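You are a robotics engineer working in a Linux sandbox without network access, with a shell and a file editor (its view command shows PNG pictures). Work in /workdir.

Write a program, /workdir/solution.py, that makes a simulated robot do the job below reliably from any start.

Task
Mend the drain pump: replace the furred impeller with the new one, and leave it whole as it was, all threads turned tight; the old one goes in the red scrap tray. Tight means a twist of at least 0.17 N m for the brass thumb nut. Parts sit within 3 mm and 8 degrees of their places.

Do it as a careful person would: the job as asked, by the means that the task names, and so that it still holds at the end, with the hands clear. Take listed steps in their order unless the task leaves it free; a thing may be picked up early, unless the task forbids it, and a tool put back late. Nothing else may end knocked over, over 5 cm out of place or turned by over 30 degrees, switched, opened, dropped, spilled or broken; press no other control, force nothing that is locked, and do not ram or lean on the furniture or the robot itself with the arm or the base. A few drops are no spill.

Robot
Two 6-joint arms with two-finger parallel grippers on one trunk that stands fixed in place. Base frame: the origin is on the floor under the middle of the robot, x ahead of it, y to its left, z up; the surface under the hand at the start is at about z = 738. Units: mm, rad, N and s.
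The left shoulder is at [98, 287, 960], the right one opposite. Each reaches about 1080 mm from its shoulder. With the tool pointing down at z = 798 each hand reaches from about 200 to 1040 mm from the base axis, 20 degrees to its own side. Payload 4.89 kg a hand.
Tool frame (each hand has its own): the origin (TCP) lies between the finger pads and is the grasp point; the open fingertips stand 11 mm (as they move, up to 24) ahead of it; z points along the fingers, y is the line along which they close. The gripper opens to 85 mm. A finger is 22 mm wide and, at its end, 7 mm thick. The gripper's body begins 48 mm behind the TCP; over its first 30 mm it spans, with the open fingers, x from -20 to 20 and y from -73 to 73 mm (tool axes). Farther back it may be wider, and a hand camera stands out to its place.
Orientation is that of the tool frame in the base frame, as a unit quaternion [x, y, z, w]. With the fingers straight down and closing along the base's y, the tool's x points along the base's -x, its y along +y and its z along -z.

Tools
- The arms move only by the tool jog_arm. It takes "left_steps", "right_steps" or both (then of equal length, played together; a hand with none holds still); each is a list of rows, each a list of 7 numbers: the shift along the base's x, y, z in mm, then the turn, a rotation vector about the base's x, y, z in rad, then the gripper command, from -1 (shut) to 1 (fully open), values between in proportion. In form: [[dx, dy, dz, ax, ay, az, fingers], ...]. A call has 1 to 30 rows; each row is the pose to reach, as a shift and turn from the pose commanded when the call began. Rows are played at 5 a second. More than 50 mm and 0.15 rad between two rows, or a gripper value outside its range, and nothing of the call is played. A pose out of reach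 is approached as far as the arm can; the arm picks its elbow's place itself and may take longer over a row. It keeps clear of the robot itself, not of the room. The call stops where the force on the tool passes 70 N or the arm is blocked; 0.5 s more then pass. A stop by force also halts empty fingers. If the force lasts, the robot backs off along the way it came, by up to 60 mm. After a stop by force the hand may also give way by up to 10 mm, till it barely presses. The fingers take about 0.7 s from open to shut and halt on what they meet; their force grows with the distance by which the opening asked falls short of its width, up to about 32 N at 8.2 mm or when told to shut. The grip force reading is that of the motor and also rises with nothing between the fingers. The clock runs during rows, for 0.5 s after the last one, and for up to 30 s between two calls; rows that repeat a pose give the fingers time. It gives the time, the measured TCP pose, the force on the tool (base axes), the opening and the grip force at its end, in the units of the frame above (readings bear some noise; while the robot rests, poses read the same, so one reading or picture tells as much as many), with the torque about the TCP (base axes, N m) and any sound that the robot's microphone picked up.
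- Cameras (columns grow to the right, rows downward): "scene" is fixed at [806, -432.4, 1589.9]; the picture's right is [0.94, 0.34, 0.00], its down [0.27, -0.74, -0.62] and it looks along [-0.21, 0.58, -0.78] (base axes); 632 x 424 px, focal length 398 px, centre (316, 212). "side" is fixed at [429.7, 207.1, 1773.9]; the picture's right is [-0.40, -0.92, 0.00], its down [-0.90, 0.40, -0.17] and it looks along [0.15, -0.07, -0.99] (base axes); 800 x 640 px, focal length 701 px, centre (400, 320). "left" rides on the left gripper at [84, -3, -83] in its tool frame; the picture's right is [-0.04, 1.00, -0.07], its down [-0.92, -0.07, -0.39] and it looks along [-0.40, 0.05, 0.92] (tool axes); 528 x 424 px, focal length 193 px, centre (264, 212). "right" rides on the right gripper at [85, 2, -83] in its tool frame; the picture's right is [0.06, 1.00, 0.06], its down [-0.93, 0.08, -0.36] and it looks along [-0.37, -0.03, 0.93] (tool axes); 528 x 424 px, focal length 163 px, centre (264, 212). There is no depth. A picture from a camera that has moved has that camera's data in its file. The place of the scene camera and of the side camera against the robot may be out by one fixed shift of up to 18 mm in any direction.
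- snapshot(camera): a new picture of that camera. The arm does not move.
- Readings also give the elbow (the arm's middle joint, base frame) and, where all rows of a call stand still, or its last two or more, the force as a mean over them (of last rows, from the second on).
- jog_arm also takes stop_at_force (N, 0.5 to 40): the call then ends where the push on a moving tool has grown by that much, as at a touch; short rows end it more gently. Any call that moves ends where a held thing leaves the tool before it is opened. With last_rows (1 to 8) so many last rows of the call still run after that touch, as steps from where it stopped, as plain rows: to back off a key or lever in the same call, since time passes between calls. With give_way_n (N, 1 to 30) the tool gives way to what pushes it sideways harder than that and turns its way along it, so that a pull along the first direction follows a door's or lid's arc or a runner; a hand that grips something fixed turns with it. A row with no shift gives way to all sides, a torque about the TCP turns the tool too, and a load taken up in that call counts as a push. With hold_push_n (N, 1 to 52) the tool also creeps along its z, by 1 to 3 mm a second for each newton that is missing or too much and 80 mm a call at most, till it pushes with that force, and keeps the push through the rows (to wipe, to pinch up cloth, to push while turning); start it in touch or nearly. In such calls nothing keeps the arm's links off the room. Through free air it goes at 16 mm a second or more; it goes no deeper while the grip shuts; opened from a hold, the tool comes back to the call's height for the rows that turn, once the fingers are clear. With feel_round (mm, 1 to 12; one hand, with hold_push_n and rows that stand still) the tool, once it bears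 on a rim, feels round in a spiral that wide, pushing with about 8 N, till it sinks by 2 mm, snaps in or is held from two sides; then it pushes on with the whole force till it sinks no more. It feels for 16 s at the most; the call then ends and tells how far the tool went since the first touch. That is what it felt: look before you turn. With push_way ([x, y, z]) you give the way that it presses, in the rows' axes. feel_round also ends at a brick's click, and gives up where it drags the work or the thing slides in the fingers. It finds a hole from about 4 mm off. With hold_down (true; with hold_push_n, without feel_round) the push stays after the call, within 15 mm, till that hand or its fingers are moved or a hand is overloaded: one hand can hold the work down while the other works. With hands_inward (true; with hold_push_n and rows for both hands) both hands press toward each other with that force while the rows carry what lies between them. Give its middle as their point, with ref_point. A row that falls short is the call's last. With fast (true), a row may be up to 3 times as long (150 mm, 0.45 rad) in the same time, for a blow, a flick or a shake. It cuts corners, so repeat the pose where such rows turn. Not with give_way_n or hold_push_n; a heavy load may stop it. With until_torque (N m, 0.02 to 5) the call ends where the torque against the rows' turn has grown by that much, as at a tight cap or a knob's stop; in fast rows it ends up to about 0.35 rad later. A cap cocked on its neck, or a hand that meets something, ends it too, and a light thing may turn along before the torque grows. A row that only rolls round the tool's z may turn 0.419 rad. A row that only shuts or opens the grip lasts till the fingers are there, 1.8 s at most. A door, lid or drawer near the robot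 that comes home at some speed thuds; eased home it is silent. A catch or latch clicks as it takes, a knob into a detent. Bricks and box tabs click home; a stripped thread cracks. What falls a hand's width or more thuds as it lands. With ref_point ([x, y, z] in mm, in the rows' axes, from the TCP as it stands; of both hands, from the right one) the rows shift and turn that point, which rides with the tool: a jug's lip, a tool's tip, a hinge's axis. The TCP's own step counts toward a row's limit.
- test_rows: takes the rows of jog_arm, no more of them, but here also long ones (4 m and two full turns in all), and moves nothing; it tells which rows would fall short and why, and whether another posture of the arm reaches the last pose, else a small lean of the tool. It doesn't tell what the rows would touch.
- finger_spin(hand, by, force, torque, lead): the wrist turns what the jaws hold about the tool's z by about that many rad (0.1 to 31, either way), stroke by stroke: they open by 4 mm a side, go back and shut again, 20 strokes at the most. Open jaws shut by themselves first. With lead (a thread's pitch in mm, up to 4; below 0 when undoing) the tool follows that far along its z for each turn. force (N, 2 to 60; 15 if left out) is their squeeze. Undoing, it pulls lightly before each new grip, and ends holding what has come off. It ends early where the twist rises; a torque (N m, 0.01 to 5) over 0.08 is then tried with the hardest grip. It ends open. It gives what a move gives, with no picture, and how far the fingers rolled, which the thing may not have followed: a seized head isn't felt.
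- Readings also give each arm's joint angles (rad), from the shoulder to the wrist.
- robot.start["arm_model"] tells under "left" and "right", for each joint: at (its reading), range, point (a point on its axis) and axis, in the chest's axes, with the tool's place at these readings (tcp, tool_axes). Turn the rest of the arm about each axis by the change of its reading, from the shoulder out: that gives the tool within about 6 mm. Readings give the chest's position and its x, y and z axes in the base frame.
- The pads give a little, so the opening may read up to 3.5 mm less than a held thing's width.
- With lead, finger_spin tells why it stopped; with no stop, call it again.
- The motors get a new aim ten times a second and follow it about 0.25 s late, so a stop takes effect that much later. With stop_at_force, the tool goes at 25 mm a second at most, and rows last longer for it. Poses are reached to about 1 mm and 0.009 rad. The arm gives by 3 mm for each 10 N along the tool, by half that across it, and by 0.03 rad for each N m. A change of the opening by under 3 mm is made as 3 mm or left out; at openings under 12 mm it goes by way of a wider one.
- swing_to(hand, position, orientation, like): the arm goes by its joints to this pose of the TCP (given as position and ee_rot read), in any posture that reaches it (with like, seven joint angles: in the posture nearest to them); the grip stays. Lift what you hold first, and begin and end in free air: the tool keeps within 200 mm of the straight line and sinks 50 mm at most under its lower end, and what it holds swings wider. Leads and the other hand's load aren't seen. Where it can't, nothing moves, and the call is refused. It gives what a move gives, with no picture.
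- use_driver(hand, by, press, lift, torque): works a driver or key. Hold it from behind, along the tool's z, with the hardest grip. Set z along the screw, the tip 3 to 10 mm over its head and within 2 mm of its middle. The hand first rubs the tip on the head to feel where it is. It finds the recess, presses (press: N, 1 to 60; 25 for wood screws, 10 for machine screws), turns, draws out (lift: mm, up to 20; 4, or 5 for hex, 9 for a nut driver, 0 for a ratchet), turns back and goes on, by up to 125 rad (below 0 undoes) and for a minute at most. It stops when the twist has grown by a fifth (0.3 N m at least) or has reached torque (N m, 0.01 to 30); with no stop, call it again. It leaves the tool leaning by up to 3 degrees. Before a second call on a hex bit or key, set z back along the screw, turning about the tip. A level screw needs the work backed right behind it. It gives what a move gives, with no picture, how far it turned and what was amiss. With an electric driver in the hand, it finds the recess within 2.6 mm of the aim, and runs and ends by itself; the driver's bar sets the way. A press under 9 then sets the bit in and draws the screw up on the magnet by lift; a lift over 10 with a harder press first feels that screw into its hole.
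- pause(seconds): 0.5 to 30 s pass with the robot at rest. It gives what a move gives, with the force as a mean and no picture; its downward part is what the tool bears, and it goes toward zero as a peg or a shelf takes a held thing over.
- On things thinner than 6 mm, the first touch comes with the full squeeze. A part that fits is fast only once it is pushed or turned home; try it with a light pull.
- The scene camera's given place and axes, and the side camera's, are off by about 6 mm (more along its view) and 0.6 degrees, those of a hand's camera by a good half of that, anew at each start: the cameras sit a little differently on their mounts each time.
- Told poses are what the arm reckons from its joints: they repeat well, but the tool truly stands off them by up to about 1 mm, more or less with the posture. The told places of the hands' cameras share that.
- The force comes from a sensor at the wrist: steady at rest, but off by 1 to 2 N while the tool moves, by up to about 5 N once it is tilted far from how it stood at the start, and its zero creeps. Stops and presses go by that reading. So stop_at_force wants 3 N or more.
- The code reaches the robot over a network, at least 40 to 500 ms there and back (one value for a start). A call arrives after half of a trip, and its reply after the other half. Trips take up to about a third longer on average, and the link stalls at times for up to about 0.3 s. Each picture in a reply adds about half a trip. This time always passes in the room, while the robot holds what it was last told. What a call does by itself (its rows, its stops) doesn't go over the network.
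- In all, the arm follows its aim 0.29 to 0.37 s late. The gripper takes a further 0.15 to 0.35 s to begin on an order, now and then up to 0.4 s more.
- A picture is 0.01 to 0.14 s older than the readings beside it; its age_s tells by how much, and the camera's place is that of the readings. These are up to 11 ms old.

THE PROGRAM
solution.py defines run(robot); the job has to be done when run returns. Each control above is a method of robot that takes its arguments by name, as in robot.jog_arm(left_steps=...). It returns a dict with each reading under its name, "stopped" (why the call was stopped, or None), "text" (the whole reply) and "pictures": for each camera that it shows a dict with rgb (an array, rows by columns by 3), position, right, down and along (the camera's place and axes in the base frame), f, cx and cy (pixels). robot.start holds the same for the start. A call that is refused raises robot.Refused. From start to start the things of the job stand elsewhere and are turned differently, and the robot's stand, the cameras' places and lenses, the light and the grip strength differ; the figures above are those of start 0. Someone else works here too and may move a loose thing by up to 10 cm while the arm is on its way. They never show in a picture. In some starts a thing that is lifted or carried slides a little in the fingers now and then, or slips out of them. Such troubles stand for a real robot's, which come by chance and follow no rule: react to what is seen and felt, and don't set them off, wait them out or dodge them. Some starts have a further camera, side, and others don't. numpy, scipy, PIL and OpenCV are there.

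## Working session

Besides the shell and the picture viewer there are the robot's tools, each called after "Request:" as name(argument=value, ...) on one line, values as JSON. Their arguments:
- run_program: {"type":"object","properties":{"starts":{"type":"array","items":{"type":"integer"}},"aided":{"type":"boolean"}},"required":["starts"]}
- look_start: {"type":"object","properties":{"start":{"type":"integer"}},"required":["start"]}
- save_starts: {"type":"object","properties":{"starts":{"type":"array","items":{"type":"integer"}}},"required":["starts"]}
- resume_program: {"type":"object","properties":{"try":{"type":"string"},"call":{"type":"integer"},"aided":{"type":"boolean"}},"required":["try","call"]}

Start 0 reads:
clock: 0.0
left_position: [497.2, 404.8, 1116.4]
left_ee_rot: [-0.001, 1.0, 0.0, 0.001]
left_contact_force: [-0.1, 0.1, -0.2]
left_torque: [-0.01, -0.02, 0.0]
left_opening: 85.3
left_finger_force: 0.0
left_joint angles: [-0.276, -0.178, 0.0, 1.799, 1.623, 1.571, -0.274]
left_elbow: [-11.0, 393.0, 1378.1]
right_position: [553.5, -86.7, 1107.8]
right_ee_rot: [-0.003, 1.0, 0.0, 0.001]
right_contact_force: [0.0, 0.2, -0.1]
right_torque: [-0.02, 0.01, -0.01]
right_opening: 85.3
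right_finger_force: 0.1
right_joint angles: [0.367, 0.209, 0.0, 1.428, 1.639, 1.571, 0.363]
right_elbow: [140.1, -382.2, 1376.0]
chest position: [-0.1, 0.2, 959.8]
chest axes: [[1.0, 0.0002, 0.0], [-0.0002, 1.0, 0.0], [0.0, 0.0, 1.0]]
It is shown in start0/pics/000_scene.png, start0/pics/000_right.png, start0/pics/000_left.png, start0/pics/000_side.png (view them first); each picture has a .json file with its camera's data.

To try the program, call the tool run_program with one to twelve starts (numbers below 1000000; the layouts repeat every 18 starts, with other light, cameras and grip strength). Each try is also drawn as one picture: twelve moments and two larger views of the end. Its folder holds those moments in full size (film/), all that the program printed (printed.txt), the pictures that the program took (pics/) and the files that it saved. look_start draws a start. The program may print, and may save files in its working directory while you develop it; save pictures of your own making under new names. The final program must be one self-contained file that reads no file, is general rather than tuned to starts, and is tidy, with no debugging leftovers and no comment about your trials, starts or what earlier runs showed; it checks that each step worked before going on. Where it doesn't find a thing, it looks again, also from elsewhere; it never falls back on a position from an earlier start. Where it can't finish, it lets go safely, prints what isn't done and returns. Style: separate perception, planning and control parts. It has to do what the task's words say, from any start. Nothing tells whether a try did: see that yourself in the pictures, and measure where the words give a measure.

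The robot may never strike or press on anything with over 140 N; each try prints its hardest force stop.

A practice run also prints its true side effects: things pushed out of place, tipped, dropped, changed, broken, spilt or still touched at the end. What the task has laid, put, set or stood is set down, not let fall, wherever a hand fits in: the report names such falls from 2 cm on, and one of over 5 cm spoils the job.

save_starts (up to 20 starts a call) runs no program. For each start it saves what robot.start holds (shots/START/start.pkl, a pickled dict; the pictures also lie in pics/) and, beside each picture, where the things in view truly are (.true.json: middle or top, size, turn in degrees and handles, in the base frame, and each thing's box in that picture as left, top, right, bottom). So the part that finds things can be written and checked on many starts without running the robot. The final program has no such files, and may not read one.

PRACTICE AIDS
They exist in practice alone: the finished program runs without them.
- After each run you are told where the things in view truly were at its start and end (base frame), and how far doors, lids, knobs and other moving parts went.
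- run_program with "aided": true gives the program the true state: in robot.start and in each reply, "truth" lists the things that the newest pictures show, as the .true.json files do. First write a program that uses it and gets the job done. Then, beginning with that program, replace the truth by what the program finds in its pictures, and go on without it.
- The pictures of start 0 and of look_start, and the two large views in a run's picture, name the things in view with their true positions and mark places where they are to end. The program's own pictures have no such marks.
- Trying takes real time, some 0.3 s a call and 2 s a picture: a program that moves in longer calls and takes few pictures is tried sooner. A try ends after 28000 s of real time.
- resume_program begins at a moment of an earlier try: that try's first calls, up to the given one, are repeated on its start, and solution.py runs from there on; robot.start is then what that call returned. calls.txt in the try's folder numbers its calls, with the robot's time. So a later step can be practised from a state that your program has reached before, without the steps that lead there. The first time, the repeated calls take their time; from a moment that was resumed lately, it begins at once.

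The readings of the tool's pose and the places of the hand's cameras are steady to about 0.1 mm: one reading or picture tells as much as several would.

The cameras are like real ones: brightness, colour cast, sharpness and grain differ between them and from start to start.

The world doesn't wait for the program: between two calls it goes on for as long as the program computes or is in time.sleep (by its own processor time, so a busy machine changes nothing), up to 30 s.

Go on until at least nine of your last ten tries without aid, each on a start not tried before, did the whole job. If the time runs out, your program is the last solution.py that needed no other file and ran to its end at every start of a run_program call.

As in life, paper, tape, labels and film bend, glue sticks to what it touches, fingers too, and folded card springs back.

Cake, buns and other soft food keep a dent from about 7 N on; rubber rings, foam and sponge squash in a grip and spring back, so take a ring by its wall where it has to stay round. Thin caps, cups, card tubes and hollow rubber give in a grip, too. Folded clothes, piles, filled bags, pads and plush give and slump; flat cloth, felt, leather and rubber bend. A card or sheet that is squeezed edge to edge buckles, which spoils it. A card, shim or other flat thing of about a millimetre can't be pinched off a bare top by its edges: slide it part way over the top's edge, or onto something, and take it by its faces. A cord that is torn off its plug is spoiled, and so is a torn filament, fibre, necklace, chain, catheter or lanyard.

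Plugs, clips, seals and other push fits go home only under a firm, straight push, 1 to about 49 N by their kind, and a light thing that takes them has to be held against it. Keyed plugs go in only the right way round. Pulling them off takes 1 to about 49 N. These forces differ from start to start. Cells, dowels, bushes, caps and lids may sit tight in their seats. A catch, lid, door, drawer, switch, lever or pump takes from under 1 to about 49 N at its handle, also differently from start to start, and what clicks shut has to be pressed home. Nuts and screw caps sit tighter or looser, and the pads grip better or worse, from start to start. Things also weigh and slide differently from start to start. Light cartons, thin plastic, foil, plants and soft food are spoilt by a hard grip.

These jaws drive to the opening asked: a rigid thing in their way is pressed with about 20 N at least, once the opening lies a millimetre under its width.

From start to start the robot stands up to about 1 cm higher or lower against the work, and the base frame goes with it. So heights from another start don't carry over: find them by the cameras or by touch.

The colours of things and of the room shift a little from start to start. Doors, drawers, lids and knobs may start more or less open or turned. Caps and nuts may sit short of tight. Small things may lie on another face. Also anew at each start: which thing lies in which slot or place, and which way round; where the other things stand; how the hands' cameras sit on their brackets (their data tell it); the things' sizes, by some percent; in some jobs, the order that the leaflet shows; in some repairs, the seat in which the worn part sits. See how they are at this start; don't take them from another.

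```bash
cd /workdir && ls -laR . | head -50 && cat start0/pics/*.json && nproc && free -g && python3 --version
```

```text
.:
total 16
drwxr-xr-x  4 agent agent 4096 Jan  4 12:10 .
drwxr-xr-x 22 root  root  4096 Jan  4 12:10 ..
drwxr-xr-x  2 agent agent 4096 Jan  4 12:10 pics
drwxr-xr-x  3 agent agent 4096 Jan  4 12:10 start0

./pics:
total 8
drwxr-xr-x 2 agent agent 4096 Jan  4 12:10 .
drwxr-xr-x 4 agent agent 4096 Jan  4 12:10 ..

./start0:
total 12
drwxr-xr-x 3 agent agent 4096 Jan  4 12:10 .
drwxr-xr-x 4 agent agent 4096 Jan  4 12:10 ..
drwxr-xr-x 2 agent agent 4096 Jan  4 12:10 pics

./start0/pics:
total 1676
drwxr-xr-x 2 agent agent   4096 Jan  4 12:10 .
drwxr-xr-x 3 agent agent   4096 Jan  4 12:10 ..
-rw-r--r-- 1 agent agent    194 Jan  1  1970 000_left.json
-rw-r--r-- 1 agent agent 300125 Jan  1  1970 000_left.png
-rw-r--r-- 1 agent agent    197 Jan  1  1970 000_right.json
-rw-r--r-- 1 agent agent 321217 Jan  1  1970 000_right.png
-rw-r--r-- 1 agent agent    194 Jan  1  1970 000_scene.json
-rw-r--r-- 1 agent agent 414671 Jan  1  1970 000_scene.png
-rw-r--r-- 1 agent agent    195 Jan  1  1970 000_side.json
-rw-r--r-- 1 agent agent 644132 Jan  1  1970 000_side.png
{"position": [413.0, 401.3, 1197.9], "right": [0.0411, 0.9965, 0.0724], "down": [0.9159, -0.0666, 0.3959], "along": [0.3994, 0.05, -0.9154], "f": 193.3, "cx": 264.0, "cy": 212.0, "age_s": 0.053}{"position": [468.4, -85.6, 1190.5], "right": [-0.0682, 0.996, -0.0566], "down": [0.9266, 0.0842, 0.3666], "along": [0.3699, -0.0275, -0.9287], "f": 163.0, "cx": 264.0, "cy": 212.0, "age_s": 0.037}{"position": [806.0, -432.4, 1589.9], "right": [0.9397, 0.342, 0.0], "down": [0.2679, -0.736, -0.6217], "along": [-0.2126, 0.5842, -0.7833], "f": 398.1, "cx": 316.0, "cy": 212.0, "age_s": 0.046}{"position": [429.7, 207.1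, 1773.9], "right": [-0.4019, -0.9157, 0.0], "down": [-0.9029, 0.3963, -0.1666], "along": [0.1526, -0.067, -0.986], "f": 700.8, "cx": 400.0, "cy": 320.0, "age_s": 0.041}2
               total        used        free      shared  buff/cache   available
Mem:               3           0           3           0           0           3
Swap:              0           0           0
Python 3.13.15
```

View /workdir/start0/pics/000_scene.png

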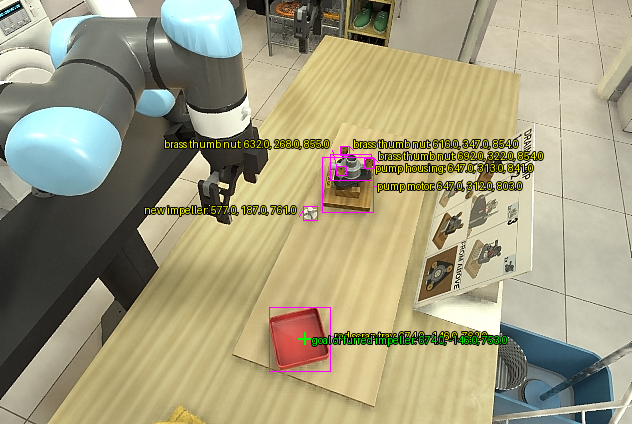

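View /workdir/start0/pics/000_side.png

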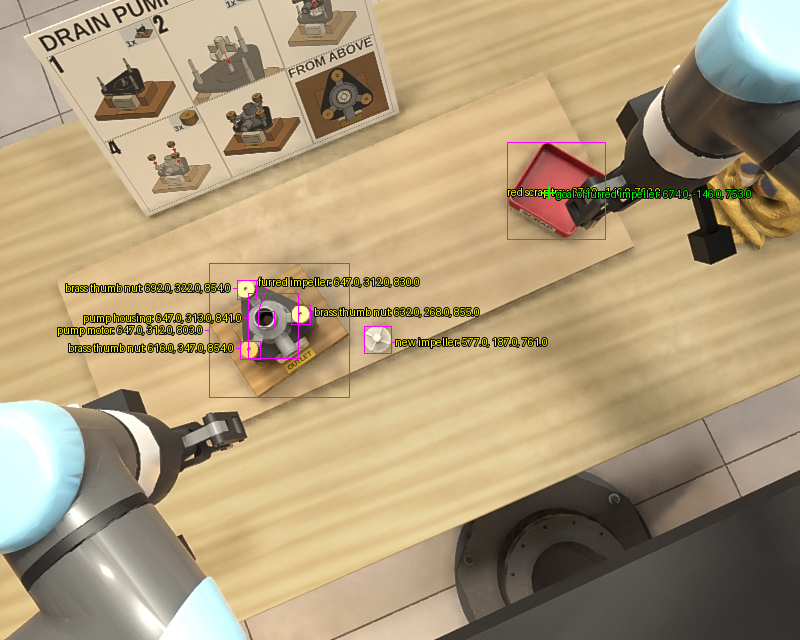

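View /workdir/start0/pics/000_right.png

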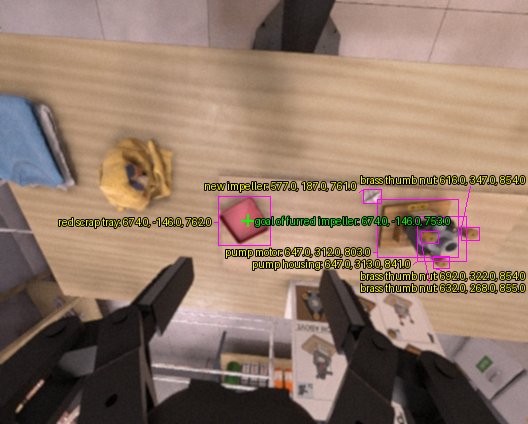

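View /workdir/start0/pics/000_left.png

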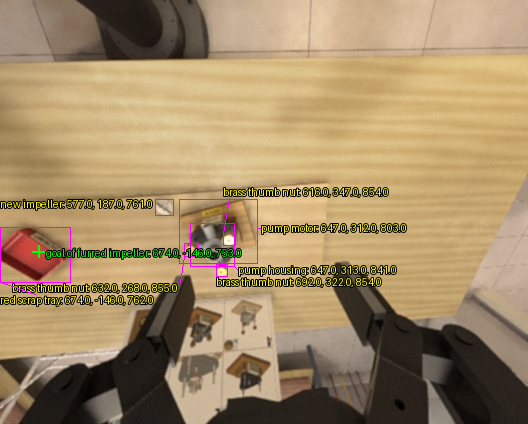

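Request:
save_starts(starts=[0,1,2,3,4,5,6,7,8,9,10,11,12,13,14,15,16,17])

```text
shots/0: start.pkl, pics/000_scene.true.json, pics/000_right.true.json, pics/000_left.true.json, pics/000_side.true.json
shots/1: start.pkl, pics/000_scene.true.json, pics/000_right.true.json, pics/000_left.true.json, pics/000_side.true.json
shots/2: start.pkl, pics/000_scene.true.json, pics/000_right.true.json, pics/000_left.true.json, pics/000_side.true.json
shots/3: start.pkl, pics/000_scene.true.json, pics/000_right.true.json, pics/000_left.true.json, pics/000_side.true.json
shots/4: start.pkl, pics/000_scene.true.json, pics/000_right.true.json, pics/000_left.true.json, pics/000_side.true.json
shots/5: start.pkl, pics/000_scene.true.json, pics/000_right.true.json, pics/000_left.true.json, pics/000_side.true.json
shots/6: start.pkl, pics/000_scene.true.json, pics/000_right.true.json, pics/000_left.true.json, pics/000_side.true.json
shots/7: start.pkl, pics/000_scene.true.json, pics/000_right.true.json, pics/000_left.true.json, pics/000_side.true.json
shots/8: start.pkl, pics/000_scene.true.json, pics/000_right.true.json, pics/000_left.true.json, pics/000_side.true.json
shots/9: start.pkl, pics/000_scene.true.json, pics/000_right.true.json, pics/000_left.true.json, pics/000_side.true.json
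shots/10: start.pkl, pics/000_scene.true.json, pics/000_right.true.json, pics/000_left.true.json, pics/000_side.true.json
shots/11: start.pkl, pics/000_scene.true.json, pics/000_right.true.json, pics/000_left.true.json, pics/000_side.true.json
shots/12: start.pkl, pics/000_scene.true.json, pics/000_right.true.json, pics/000_left.true.json, pics/000_side.true.json
shots/13: start.pkl, pics/000_scene.true.json, pics/000_right.true.json, pics/000_left.true.json, pics/000_side.true.json
shots/14: start.pkl, pics/000_scene.true.json, pics/000_right.true.json, pics/000_left.true.json, pics/000_side.true.json
shots/15: start.pkl, pics/000_scene.true.json, pics/000_right.true.json, pics/000_left.true.json, pics/000_side.true.json
shots/16: start.pkl, pics/000_scene.true.json, pics/000_right.true.json, pics/000_left.true.json, pics/000_side.true.json
shots/17: start.pkl, pics/000_scene.true.json, pics/000_right.true.json, pics/000_left.true.json, pics/000_side.true.json
```

```bash
cd /workdir && ls -R shots/0 shots/1; cat shots/0/pics/000_side.true.json; python3 -c "
import pickle
s=pickle.load(open('shots/0/start.pkl','rb'))
for k,v in s.items():
    if k=='pictures':
        for c,p in v.items(): print(c,{a:(b.shape if a=='rgb' else b) for a,b in p.items()})
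    else: print(k,repr(v))
"; python3 -c "import cv2,scipy,numpy;print(cv2.__version__,scipy.__version__,numpy.__version__)"; pip list 2>/dev/null
```

```text
shots/0:
pics
start.pkl

shots/0/pics:
000_left.json
000_left.png
000_left.true.json
000_right.json
000_right.png
000_right.true.json
000_scene.json
000_scene.png
000_scene.true.json
000_side.json
000_side.png
000_side.true.json

shots/1:
pics
start.pkl

shots/1/pics:
000_left.json
000_left.png
000_left.true.json
000_right.json
000_right.png
000_right.true.json
000_scene.json
000_scene.png
000_scene.true.json
000_side.json
000_side.png
000_side.true.json
{"time_s": 0.0, "things": [{"name": "pump motor", "centre": [647.0, 312.0, 803.0], "size": [158.0, 130.0, 109.0], "yaw": -79.0, "tilt": 0, "foot_top_z": [749.0, 858.0], "box": [209, 263, 349, 397]}, {"name": "pump housing", "centre": [647.0, 313.0, 841.0], "size": [96.0, 109.0, 50.0], "yaw": -79.0, "tilt": 1, "foot_top_z": [815.0, 867.0], "box": [248, 293, 298, 358]}, {"name": "new impeller", "centre": [577.0, 187.0, 761.0], "size": [39.0, 39.0, 24.0], "yaw": -138.0, "tilt": 0, "foot_top_z": [749.0, 773.0], "box": [364, 326, 391, 353]}, {"name": "brass thumb nut", "centre": [692.0, 322.0, 854.0], "size": [23.0, 23.0, 17.0], "yaw": -141.0, "tilt": 0, "foot_top_z": [846.0, 863.0], "box": [237, 280, 256, 299]}, {"name": "brass thumb nut", "centre": [616.0, 347.0, 854.0], "size": [23.0, 23.0, 17.0], "yaw": -78.0, "tilt": 0, "foot_top_z": [845.0, 862.0], "box": [240, 341, 260, 359]}, {"name": "brass thumb nut", "centre": [632.0, 268.0, 855.0], "size": [23.0, 23.0, 17.0], "yaw": -176.0, "tilt": 0, "foot_top_z": [847.0, 863.0], "box": [291, 305, 310, 324]}, {"name": "furred impeller", "centre": [647.0, 312.0, 830.0], "size": [39.0, 39.0, 24.0], "yaw": -79.0, "tilt": 0, "foot_top_z":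 [818.0, 842.0], "box": [258, 311, 274, 327]}, {"name": "drain scrap", "top": [674.0, -146.0, 753.0], "size": [104.0, 104.0], "yaw": -146.0}, {"name": "red scrap tray", "centre": [674.0, -146.0, 762.0], "size": [110.0, 110.0, 26.0], "yaw": -146.0, "tilt": 0, "foot_top_z": [749.0, 775.0], "box": [507, 142, 605, 239]}]}stopped None
text 'clock: 0.0\nleft_position: [497.2, 404.8, 1116.4]\nleft_ee_rot: [-0.001, 1.0, 0.0, 0.001]\nleft_contact_force: [-0.1, 0.1, -0.2]\nleft_torque: [-0.01, -0.02, 0.0]\nleft_opening: 85.3\nleft_finger_force: 0.0\nleft_joint angles: [-0.276, -0.178, 0.0, 1.799, 1.623, 1.571, -0.274]\nleft_elbow: [-11.0, 393.0, 1378.1]\nright_position: [553.5, -86.7, 1107.8]\nright_ee_rot: [-0.003, 1.0, 0.0, 0.001]\nright_contact_force: [0.0, 0.2, -0.1]\nright_torque: [-0.02, 0.01, -0.01]\nright_opening: 85.3\nright_finger_force: 0.1\nright_joint angles: [0.367, 0.209, 0.0, 1.428, 1.639, 1.571, 0.363]\nright_elbow: [140.1, -382.2, 1376.0]\nchest position: [-0.1, 0.2, 959.8]\nchest axes: [[1.0, 0.0002, 0.0], [-0.0002, 1.0, 0.0], [0.0, 0.0, 1.0]]'
clock 0.0
left_position [497.2, 404.8, 1116.4]
left_ee_rot [-0.001, 1.0, 0.0, 0.001]
left_contact_force [-0.1, 0.1, -0.2]
left_torque [-0.01, -0.02, 0.0]
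left_opening 85.3
left_finger_force 0.0
left_joint angles [-0.276, -0.178, 0.0, 1.799, 1.623, 1.571, -0.274]
left_elbow [-11.0, 393.0, 1378.1]
right_position [553.5, -86.7, 1107.8]
right_ee_rot [-0.003, 1.0, 0.0, 0.001]
right_contact_force [0.0, 0.2, -0.1]
right_torque [-0.02, 0.01, -0.01]
right_opening 85.3
right_finger_force 0.1
right_joint angles [0.367, 0.209, 0.0, 1.428, 1.639, 1.571, 0.363]
right_elbow [140.1, -382.2, 1376.0]
chest position [-0.1, 0.2, 959.8]
chest axes [[1.0, 0.0002, 0.0], [-0.0002, 1.0, 0.0], [0.0, 0.0, 1.0]]
scene {'position': array([ 806. , -432.4, 1589.9]), 'right': array([0.9397, 0.342 , 0.    ]), 'down': array([ 0.2679, -0.736 , -0.6217]), 'along': array([-0.2126,  0.5842, -0.7833]), 'f': 398.1, 'cx': 316.0, 'cy': 212.0, 'age_s': 0.046, 'rgb': (424, 632, 3)}
right {'position': array([ 468.4,  -85.6, 1190.5]), 'right': array([-0.0682,  0.996 , -0.0566]), 'down': array([0.9266, 0.0842, 0.3666]), 'along': array([ 0.3699, -0.0275, -0.9287]), 'f': 163.0, 'cx': 264.0, 'cy': 212.0, 'age_s': 0.037, 'rgb': (424, 528, 3)}
left {'position': array([ 413. ,  401.3, 1197.9]), 'right': array([0.0411, 0.9965, 0.0724]), 'down': array([ 0.9159, -0.0666,  0.3959]), 'along': array([ 0.3994,  0.05  , -0.9154]), 'f': 193.3, 'cx': 264.0, 'cy': 212.0, 'age_s': 0.053, 'rgb': (424, 528, 3)}
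side {'position': array([ 429.7,  207.1, 1773.9]), 'right': array([-0.4019, -0.9157,  0.    ]), 'down': array([-0.9029,  0.3963, -0.1666]), 'along': array([ 0.1526, -0.067 , -0.986 ]), 'f': 700.8, 'cx': 400.0, 'cy': 320.0, 'age_s': 0.041, 'rgb': (640, 800, 3)}
arm_model {'left': {'at': [-0.27576, -0.17785, 0.00017, 1.79961, 1.62281, 1.57045, -0.27419], 'range': [[-2.96706, 2.96706], [-1.65806, 1.95477], [0.0, 0.0], [0.03491, 2.86234], [-1.15192, 4.76475], [-2.96706, 2.96706], [-3.05433, 3.05433]], 'point': [[60.0, 420.0, 0.0], [97.6, 287.2, 0.0], [97.6, 287.2, 0.0], [-10.5, 392.8, 418.3], [366.2, 499.4, 398.3], [400.8, 377.2, 398.3], [497.2, 404.4, 298.4]], 'axis': [[0.0, 0.0, -1.0], [-0.2723, 0.9622, 0.0], [0.0, 0.0, 0.0], [-0.2723, 0.9622, 0.0], [0.2723, -0.9622, 0.0], [0.9622, 0.2723, 0.001], [-0.001, 0.0001, 1.0]], 'slides': [False, False, False, False, False, False, False], 'tcp': [497.3, 404.4, 156.4], 'tool_axes': [[-1.0, -0.0017, -0.001], [-0.0017, 1.0, -0.0001], [0.001, -0.0001, -1.0]]}, 'right': {'at': [0.36739, 0.20996, 0.0, 1.42768, 1.63974, 1.57149, 0.36303], 'range': [[-2.96706, 2.96706], [-1.65806, 1.95477], [0.0, 0.0], [0.03491, 2.86234], [-1.15192, 4.76475], [-2.96706, 2.96706], [-3.05433, 3.05433]], 'point': [[60.0, -420.0, 0.0], [10.4, -291.2, 0.0], [10.4, -291.2, 0.0], [140.1, -381.7, 415.7], [505.2, -241.2, 389.5], [459.6, -122.6, 389.5], [553.1, -86.7, 289.7]], 'axis': [[0.0, 0.0, 1.0], [-0.3592, 0.9333, 0.0], [0.0, 0.0, 0.0], [-0.3592, 0.9333, 0.0], [0.3592, -0.9333, 0.0], [-0.9333, -0.3592, -0.0022], [0.0023, 0.0001, -1.0]], 'slides': [False, False, False, False, False, False, False], 'tcp': [553.4, -86.7, 147.7], 'tool_axes': [[-1.0, -0.0043, -0.0023], [-0.0043, 1.0, 0.0], [0.0023, 0.0001, -1.0]]}}
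4.12.0 1.16.1 2.3.5
```

```bash
cd /workdir && python3 -c "
import pickle,json,glob
for i in range(18):
    s=pickle.load(open(f'shots/{i}/start.pkl','rb'))
    print('==',i,list(s['pictures']),s['left_position'],s['right_position'],[ (c,round(p['f']),p['rgb'].shape[:2]) for c,p in s['pictures'].items()])
    seen={}
    for f in glob.glob(f'shots/{i}/pics/*.true.json'):
        d=json.load(open(f))
        for t in (d if isinstance(d,list) else d['things']):
            t={k:v for k,v in t.items() if k not in('box',)}
            seen[json.dumps(t)]=1
    for k in sorted(seen): print('  ',k)
" | cut -c1-260 | head -70
```

```text
== 0 ['scene', 'right', 'left', 'side'] [497.2, 404.8, 1116.4] [553.5, -86.7, 1107.8] [('scene', 398, (424, 632)), ('right', 163, (424, 528)), ('left', 193, (424, 528)), ('side', 701, (640, 800))]
   {"name": "brass thumb nut", "centre": [616.0, 347.0, 854.0], "size": [23.0, 23.0, 17.0], "yaw": -78.0, "tilt": 0, "foot_top_z": [845.0, 862.0]}
   {"name": "brass thumb nut", "centre": [632.0, 268.0, 855.0], "size": [23.0, 23.0, 17.0], "yaw": -176.0, "tilt": 0, "foot_top_z": [847.0, 863.0]}
   {"name": "brass thumb nut", "centre": [692.0, 322.0, 854.0], "size": [23.0, 23.0, 17.0], "yaw": -141.0, "tilt": 0, "foot_top_z": [846.0, 863.0]}
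   {"name": "drain scrap", "top": [674.0, -146.0, 753.0], "size": [104.0, 104.0], "yaw": -146.0}
   {"name": "furred impeller", "centre": [647.0, 312.0, 830.0], "size": [39.0, 39.0, 24.0], "yaw": -79.0, "tilt": 0, "foot_top_z": [818.0, 842.0]}
   {"name": "new impeller", "centre": [577.0, 187.0, 761.0], "size": [39.0, 39.0, 24.0], "yaw": -138.0, "tilt": 0, "foot_top_z": [749.0, 773.0]}
   {"name": "pump housing", "centre": [647.0, 313.0, 841.0], "size": [96.0, 109.0, 50.0], "yaw": -79.0, "tilt": 1, "foot_top_z": [815.0, 867.0]}
   {"name": "pump motor", "centre": [647.0, 312.0, 803.0], "size": [158.0, 130.0, 109.0], "yaw": -79.0, "tilt": 0, "foot_top_z": [749.0, 858.0]}
   {"name": "red scrap tray", "centre": [674.0, -146.0, 762.0], "size": [110.0, 110.0, 26.0], "yaw": -146.0, "tilt": 0, "foot_top_z": [749.0, 775.0]}
== 1 ['scene', 'right', 'left', 'side'] [578.0, 505.3, 1125.4] [468.1, -75.1, 1135.2] [('scene', 582, (424, 632)), ('right', 205, (424, 528)), ('left', 182, (424, 528)), ('side', 862, (640, 800))]
   {"name": "brass thumb nut", "centre": [622.0, 289.0, 870.0], "size": [25.0, 25.0, 18.0], "yaw": 24.0, "tilt": 0, "foot_top_z": [861.0, 879.0]}
   {"name": "brass thumb nut", "centre": [653.0, 368.0, 870.0], "size": [25.0, 25.0, 18.0], "yaw": 4.0, "tilt": 0, "foot_top_z": [861.0, 879.0]}
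   {"name": "brass thumb nut", "centre": [706.0, 302.0, 869.0], "size": [25.0, 25.0, 18.0], "yaw": -111.0, "tilt": 0, "foot_top_z": [860.0, 878.0]}
   {"name": "drain pump work board", "centre": [636.0, 272.0, 752.0], "size": [792.0, 302.0, 11.0], "yaw": -84.0, "tilt": 0, "foot_top_z": [747.0, 758.0]}
   {"name": "drain scrap", "top": [623.0, -55.0, 762.0], "size": [104.0, 104.0], "yaw": 178.0}
   {"name": "furred impeller", "centre": [661.0, 319.0, 844.0], "size": [41.0, 41.0, 26.0], "yaw": -111.0, "tilt": 0, "foot_top_z": [831.0, 856.0]}
   {"name": "new impeller", "centre": [598.0, 87.0, 771.0], "size": [41.0, 41.0, 26.0], "yaw": 31.0, "tilt": 0, "foot_top_z": [758.0, 784.0]}
   {"name": "pump housing", "centre": [661.0, 319.0, 856.0], "size": [102.0, 115.0, 53.0], "yaw": -111.0, "tilt": 1, "foot_top_z": [828.0, 883.0]}
   {"name": "pump motor", "centre": [661.0, 319.0, 815.0], "size": [167.0, 137.0, 115.0], "yaw": -111.0, "tilt": 0, "foot_top_z": [758.0, 873.0]}
   {"name": "red scrap tray", "centre": [623.0, -55.0, 771.0], "size": [110.0, 110.0, 26.0], "yaw": 178.0, "tilt": 0, "foot_top_z": [758.0, 784.0]}
== 2 ['scene', 'right', 'left', 'side'] [538.2, 156.6, 1030.7] [494.8, -263.2, 1124.7] [('scene', 582, (424, 632)), ('right', 177, (424, 528)), ('left', 176, (424, 528)), ('side', 809, (640, 800))]
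   {"name": "brass thumb nut", "centre": [664.0, -18.0, 867.0], "size": [24.0, 24.0, 17.0], "yaw": -37.0, "tilt": 0, "foot_top_z": [858.0, 875.0]}
   {"name": "brass thumb nut", "centre": [697.0, -93.0, 868.0], "size": [24.0, 24.0, 17.0], "yaw": -31.0, "tilt": 0, "foot_top_z": [859.0, 876.0]}
   {"name": "brass thumb nut", "centre": [746.0, -28.0, 867.0], "size": [24.0, 24.0, 17.0], "yaw": -131.0, "tilt": 0, "foot_top_z": [859.0, 876.0]}
   {"name": "drain pump work board", "centre": [702.0, 7.0, 754.0], "size": [800.0, 305.0, 11.0], "yaw": -97.0, "tilt": 0, "foot_top_z": [748.0, 760.0]}
   {"name": "drain scrap", "top": [618.0, -312.0, 764.0], "size": [104.0, 104.0], "yaw": 158.0}
   {"name": "furred impeller", "centre": [702.0, -46.0, 842.0], "size": [40.0, 40.0, 25.0], "yaw": -67.0, "tilt": 0, "foot_top_z": [830.0, 854.0]}
   {"name": "new impeller", "centre": [598.0, -69.0, 772.0], "size": [40.0, 40.0, 25.0], "yaw": -26.0, "tilt": 0, "foot_top_z": [760.0, 784.0]}
   {"name": "pump housing", "centre": [702.0, -46.0, 853.0], "size": [98.0, 111.0, 51.0], "yaw": -67.0, "tilt": 0, "foot_top_z": [828.0, 878.0]}
   {"name": "pump motor", "centre": [702.0, -46.0, 815.0], "size": [160.0, 132.0, 110.0], "yaw": -67.0, "tilt": 0, "foot_top_z": [760.0, 870.0]}
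   {"name": "red scrap tray", "centre": [618.0, -312.0, 773.0], "size": [110.0, 110.0, 26.0], "yaw": 158.0, "tilt": 0, "foot_top_z": [760.0, 786.0]}
== 3 ['scene', 'right', 'left', 'side'] [552.1, 261.0, 1056.0] [541.0, -148.0, 1121.6] [('scene', 582, (424, 632)), ('right', 170, (424, 528)), ('left', 187, (424, 528)), ('side', 816, (640, 800))]
   {"name": "brass thumb nut", "centre": [583.0, 99.0, 868.0], "size": [24.0, 24.0, 18.0], "yaw": 99.0, "tilt": 0, "foot_top_z": [859.0, 876.0]}
   {"name": "brass thumb nut", "centre": [613.0, 177.0, 867.0], "size": [24.0, 24.0, 18.0], "yaw": 20.0, "tilt": 0, "foot_top_z": [858.0, 875.0]}
   {"name": "brass thumb nut", "centre": [666.0, 112.0, 866.0], "size": [24.0, 24.0, 18.0], "yaw": -111.0, "tilt": 0, "foot_top_z": [858.0, 875.0]}
   {"name": "drain pump work board", "centre": [657.0, 173.0, 751.0], "size": [806.0, 307.0, 12.0], "yaw": -85.0, "tilt": 0, "foot_top_z": [745.0, 756.0]}
   {"name": "drain scrap", "top": [652.0, -152.0, 760.0], "size": [104.0, 104.0], "yaw": -48.0}
   {"name": "furred impeller", "centre": [621.0, 129.0, 841.0], "size": [41.0, 41.0, 25.0], "yaw": -111.0, "tilt": 0, "foot_top_z": [829.0, 854.0]}
   {"name": "new impeller", "centre": [628.0, -12.0, 769.0], "size": [41.0, 41.0, 25.0], "yaw": 112.0, "tilt": 0, "foot_top_z": [756.0, 782.0]}
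   {"name": "pump housing", "centre": [621.0, 129.0, 853.0], "size": [101.0, 114.0, 53.0], "yaw": -111.0, "tilt": 0, "foot_top_z": [826.0, 880.0]}
   {"name": "pump motor", "centre": [621.0, 129.0, 813.0], "size": [166.0, 136.0, 114.0], "yaw": -111.0, "tilt": 0, "foot_top_z": [756.0, 870.0]}
   {"name": "red scrap tray", "centre": [652.0, -152.0, 769.0], "size": [110.0, 110.0, 26.0], "yaw": -48.0, "tilt": 0, "foot_top_z": [756.0, 782.0]}
== 4 ['scene', 'right', 'left', 'side'] [533.0, 173.7, 1120.8] [523.8, -199.1, 1088.7] [('scene', 582, (424, 632)), ('right', 178, (424, 528)), ('left', 182, (424, 528)), ('side', 789, (640, 800))]
   {"name": "brass thumb nut", "centre": [718.0, -45.0, 855.0], "size": [25.0, 25.0, 18.0], "yaw": -97.0, "tilt": 0, "foot_top_z": [846.0, 864.0]}
   {"name": "brass thumb nut", "centre": [728.0, 40.0, 855.0], "size": [25.0, 25.0, 18.0], "yaw": -97.0, "tilt": 0, "foot_top_z": [846.0, 864.0]}
   {"name": "brass thumb nut", "centre": [797.0, -11.0, 855.0], "size": [25.0, 25.0, 18.0], "yaw": -97.0, "tilt": 0, "foot_top_z": [846.0, 864.0]}
   {"name": "drain scrap", "top": [680.0, -172.0, 747.0], "size": [104.0, 104.0], "yaw": -40.0}
   {"name": "furred impeller", "centre": [748.0, -5.0, 829.0], "size": [42.0, 42.0, 26.0], "yaw": -97.0, "tilt": 0, "foot_top_z": [816.0, 842.0]}
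   {"name": "new impeller", "centre": [571.0, 44.0, 752.0], "size": [42.0, 42.0, 26.0], "yaw": -136.0, "tilt": 28, "foot_top_z": [727.0, 777.0]}
   {"name": "pump housing", "centre": [748.0, -5.0, 841.0], "size": [103.0, 117.0, 54.0], "yaw": -97.0, "tilt": 0, "foot_top_z": [814.0, 868.0]}
   {"name": "pump motor", "centre": [748.0, -5.0, 801.0], "size": [169.0, 139.0, 116.0], "yaw": -97.0, "tilt": 0, "foot_top_z": [743.0, 859.0]}
   {"name": "red scrap tray", "centre": [680.0, -172.0, 756.0], "size": [110.0, 110.0, 26.0], "yaw": -40.0, "tilt": 0, "foot_top_z": [743.0, 769.0]}
== 5 ['scene', 'right', 'left', 'side'] [580.0, 377.3, 1091.0] [544.5, -132.8, 1064.6] [('scene', 571, (424, 632)), ('right', 193, (424, 528)), ('left', 181, (424, 528)), ('side', 738, (640, 800))]
   {"name": "brass thumb nut", "centre": [685.0, 127.0, 855.0], "size": [24.0, 24.0, 17.0], "yaw": -85.0, "tilt": 0, "foot_top_z": [846.0, 864.0]}
   {"name": "brass thumb nut", "centre": [693.0, 44.0, 856.0], "size": [24.0, 24.0, 17.0], "yaw": -139.0, "tilt": 0, "foot_top_z": [847.0, 865.0]}
   {"name": "brass thumb nut", "centre": [761.0, 92.0, 856.0], "size": [24.0, 24.0, 17.0], "yaw": 34.0, "tilt": 0, "foot_top_z": [848.0, 865.0]}
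   {"name": "drain pump work board", "centre": [744.0, 97.0, 740.0], "size": [815.0, 311.0, 12.0], "yaw": -77.0, "tilt": 0, "foot_top_z": [734.0, 746.0]}
   {"name": "drain scrap", "top": [762.0, -94.0, 750.0], "size": [104.0, 104.0], "yaw": 154.0}
   {"name": "furred impeller", "centre": [713.0, 88.0, 830.0], "size": [41.0, 41.0, 25.0], "yaw": -85.0, "tilt": 0, "foot_top_z": [818.0, 843.0]}
   {"name": "new impeller", "centre": [601.0, 82.0, 759.0], "size": [41.0, 41.0, 25.0], "yaw": -56.0, "tilt": 0, "foot_top_z": [746.0, 771.0]}
   {"name": "pump housing", "centre": [713.0, 88.0, 842.0], "size": [100.0, 114.0, 52.0], "yaw": -85.0, "tilt": 1, "foot_top_z": [815.0, 869.0]}
   {"name": "pump motor", "centre": [713.0, 88.0, 803.0], "size": [164.0, 135.0, 113.0], "yaw": -85.0, "tilt": 0, "foot_top_z": [746.0, 859.0]}
   {"name": "red scrap tray", "centre": [762.0, -94.0, 759.0], "size": [110.0, 110.0, 26.0], "yaw": 154.0, "tilt": 0, "foot_top_z": [746.0, 772.0]}
== 6 ['scene', 'right', 'left', 'side'] [620.2, 345.1, 1126.4] [652.0, -275.4, 1038.3] [('scene', 582, (424, 632)), ('right', 178, (424, 528)), ('left', 167, (424, 528)), ('side', 720, (640, 800))]
   {"name": "brass thumb nut", "centre": [837.0, 61.0, 863.0], "size": [25.0, 25.0, 18.0], "yaw": -153.0, "tilt": 0, "foot_top_z": [854.0, 872.0]}
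   {"name": "brass thumb nut", "centre": [877.0, 137.0, 864.0], "size": [25.0, 25.0, 18.0], "yaw": 143.0, "tilt": 0, "foot_top_z": [855.0, 873.0]}
   {"name": "brass thumb nut", "centre": [923.0, 64.0, 863.0], "size": [25.0, 25.0, 18.0], "yaw": -52.0, "tilt": 0, "foot_top_z": [854.0, 872.0]}
   {"name": "drain scrap", "top": [844.0, -174.0, 754.0], "size": [104.0, 104.0], "yaw": -19.0}
   {"name": "furred impeller", "centre": [879.0, 88.0, 837.0], "size": [42.0, 42.0, 26.0], "yaw": -118.0, "tilt": 0, "foot_top_z": [824.0, 850.0]}Exception ignored on flushing sys.stdout:
BrokenPipeError: [Errno 32] Broken pipe
```

```bash
cd /workdir && mkdir -p dev && cat > dev/util.py <<'E'
import pickle,json,glob,numpy as np,cv2
def load(i): return pickle.load(open(f'/workdir/shots/{i}/start.pkl','rb'))
def truth(i):
    seen={}
    for f in glob.glob(f'/workdir/shots/{i}/pics/*.true.json'):
        for t in json.load(open(f))['things']:
            t={k:v for k,v in t.items() if k!='box'}
            seen[json.dumps(t)]=t
    out={}
    for t in seen.values(): out.setdefault(t['name'],[]).append(t)
    return out
def proj(p,X):
    d=np.asarray(X,float)-p['position']
    z=d@p['along']
    return np.stack([p['cx']+p['f']*(d@p['right'])/z,p['cy']+p['f']*(d@p['down'])/z],-1)
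def sheet(ims,cols,path,size=None):
    if size: ims=[cv2.resize(i,size,interpolation=cv2.INTER_AREA if i.shape[1]>size[0] else cv2.INTER_CUBIC) for i in ims]
    h=max(i.shape[0] for i in ims);w=max(i.shape[1] for i in ims)
    rows=-(-len(ims)//cols)
    S=np.zeros((rows*h,cols*w,3),np.uint8)
    for k,i in enumerate(ims):
        if i.ndim==2:i=np.dstack([i]*3)
        S[k//cols*h:k//cols*h+i.shape[0],k%cols*w:k%cols*w+i.shape[1]]=i
    cv2.imwrite(path,S[...,::-1])
def loadpic(path):
    p=json.load(open(path[:-4]+'.json'))
    for k in('position','right','down','along'):p[k]=np.array(p[k])
    p['rgb']=cv2.imread(path)[...,::-1].copy()
    return p
E
cd dev && python3 -c "
from util import *
for i in range(18):
    s=load(i);T=truth(i)
    m=T['pump motor'][0];n=T.get('new impeller',[{}])[0];t=T['red scrap tray'][0];b=T.get('drain pump work board',[{}])[0]
    print(i,'side' in s['pictures'],'motor',m['centre'],m['yaw'],m['size'],m['foot_top_z'],'| new',n.get('centre'),n.get('tilt'),n.get('foot_top_z'),'| tray',t['centre'],'| board',b.get('centre'),b.get('yaw'),[k for k in T if k not in('pump motor','new impeller','red scrap tray','drain pump work board','brass thumb nut','pump housing','drain scrap')])
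sheet([load(i)['pictures']['scene']['rgb'] for i in range(9)],3,'a.png')
sheet([load(i)['pictures']['scene']['rgb'] for i in range(9,18)],3,'b.png')
"
```

```text
0 True motor [647.0, 312.0, 803.0] -79.0 [158.0, 130.0, 109.0] [749.0, 858.0] | new [577.0, 187.0, 761.0] 0 [749.0, 773.0] | tray [674.0, -146.0, 762.0] | board None None ['furred impeller']
1 True motor [661.0, 319.0, 815.0] -111.0 [167.0, 137.0, 115.0] [758.0, 873.0] | new [598.0, 87.0, 771.0] 0 [758.0, 784.0] | tray [623.0, -55.0, 771.0] | board [636.0, 272.0, 752.0] -84.0 ['furred impeller']
2 True motor [702.0, -46.0, 815.0] -67.0 [160.0, 132.0, 110.0] [760.0, 870.0] | new [598.0, -69.0, 772.0] 0 [760.0, 784.0] | tray [618.0, -312.0, 773.0] | board [702.0, 7.0, 754.0] -97.0 ['furred impeller']
3 True motor [621.0, 129.0, 813.0] -111.0 [166.0, 136.0, 114.0] [756.0, 870.0] | new [628.0, -12.0, 769.0] 0 [756.0, 782.0] | tray [652.0, -152.0, 769.0] | board [657.0, 173.0, 751.0] -85.0 ['furred impeller']
4 True motor [748.0, -5.0, 801.0] -97.0 [169.0, 139.0, 116.0] [743.0, 859.0] | new [571.0, 44.0, 752.0] 28 [727.0, 777.0] | tray [680.0, -172.0, 756.0] | board None None ['furred impeller']
5 True motor [713.0, 88.0, 803.0] -85.0 [164.0, 135.0, 113.0] [746.0, 859.0] | new [601.0, 82.0, 759.0] 0 [746.0, 771.0] | tray [762.0, -94.0, 759.0] | board [744.0, 97.0, 740.0] -77.0 ['furred impeller']
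6 True motor [879.0, 88.0, 808.0] -118.0 [169.0, 139.0, 116.0] [750.0, 866.0] | new [712.0, 62.0, 763.0] 0 [750.0, 776.0] | tray [844.0, -174.0, 763.0] | board None None ['furred impeller', 'yellow t-shirt']
7 True motor [702.0, 347.0, 808.0] -54.0 [162.0, 134.0, 112.0] [753.0, 864.0] | new [578.0, 230.0, 765.0] 0 [753.0, 777.0] | tray [688.0, -85.0, 766.0] | board None None ['furred impeller']
8 True motor [751.0, 113.0, 803.0] -104.0 [164.0, 135.0, 113.0] [747.0, 860.0] | new [751.0, -26.0, 759.0] 0 [747.0, 772.0] | tray [795.0, -160.0, 760.0] | board [760.0, 159.0, 741.0] -76.0 ['furred impeller', 'yellow t-shirt']
9 True motor [769.0, 114.0, 813.0] -111.0 [161.0, 133.0, 111.0] [758.0, 869.0] | new [620.0, -5.0, 766.0] 32 [742.0, 791.0] | tray [818.0, -132.0, 771.0] | board None None ['furred impeller']
10 True motor [650.0, 99.0, 812.0] -65.0 [158.0, 130.0, 109.0] [757.0, 866.0] | new [600.0, -109.0, 770.0] 0 [757.0, 782.0] | tray [593.0, -233.0, 770.0] | board [644.0, 85.0, 751.0] -89.0 ['furred impeller']
11 True motor [722.0, 300.0, 816.0] -62.0 [169.0, 139.0, 117.0] [758.0, 875.0] | new [575.0, 195.0, 771.0] 0 [758.0, 784.0] | tray [691.0, -32.0, 771.0] | board [706.0, 298.0, 752.0] -85.0 ['furred impeller', 'drain pump leaflet']
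12 True motor [740.0, 179.0, 804.0] -114.0 [165.0, 136.0, 113.0] [747.0, 860.0] | new [666.0, -108.0, 760.0] 0 [747.0, 772.0] | tray [664.0, -223.0, 760.0] | board [731.0, 86.0, 741.0] -94.0 ['furred impeller']
13 True motor [689.0, 284.0, 818.0] -66.0 [170.0, 140.0, 117.0] [760.0, 876.0] | new [556.0, 237.0, 773.0] 0 [760.0, 786.0] | tray [723.0, -96.0, 773.0] | board [689.0, 228.0, 754.0] -81.0 ['furred impeller']
14 True motor [751.0, 77.0, 806.0] -101.0 [165.0, 136.0, 114.0] [749.0, 863.0] | new [643.0, 81.0, 762.0] 0 [749.0, 775.0] | tray [748.0, -141.0, 762.0] | board None None ['furred impeller']
15 True motor [657.0, 285.0, 816.0] -62.0 [160.0, 131.0, 110.0] [761.0, 871.0] | new [658.0, 28.0, 773.0] 0 [761.0, 786.0] | tray [767.0, -80.0, 774.0] | board [713.0, 162.0, 755.0] -82.0 ['furred impeller']
16 True motor [820.0, 144.0, 805.0] -49.0 [159.0, 131.0, 110.0] [750.0, 859.0] | new [642.0, 137.0, 762.0] 0 [750.0, 774.0] | tray [697.0, -166.0, 763.0] | board [795.0, 113.0, 744.0] -102.0 ['furred impeller', 'yellow t-shirt']
17 True motor [717.0, 39.0, 811.0] -83.0 [161.0, 133.0, 111.0] [755.0, 866.0] | new [616.0, -198.0, 768.0] 0 [755.0, 780.0] | tray [660.0, -311.0, 768.0] | board [750.0, -6.0, 750.0] -103.0 ['furred impeller', 'yellow t-shirt']
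```

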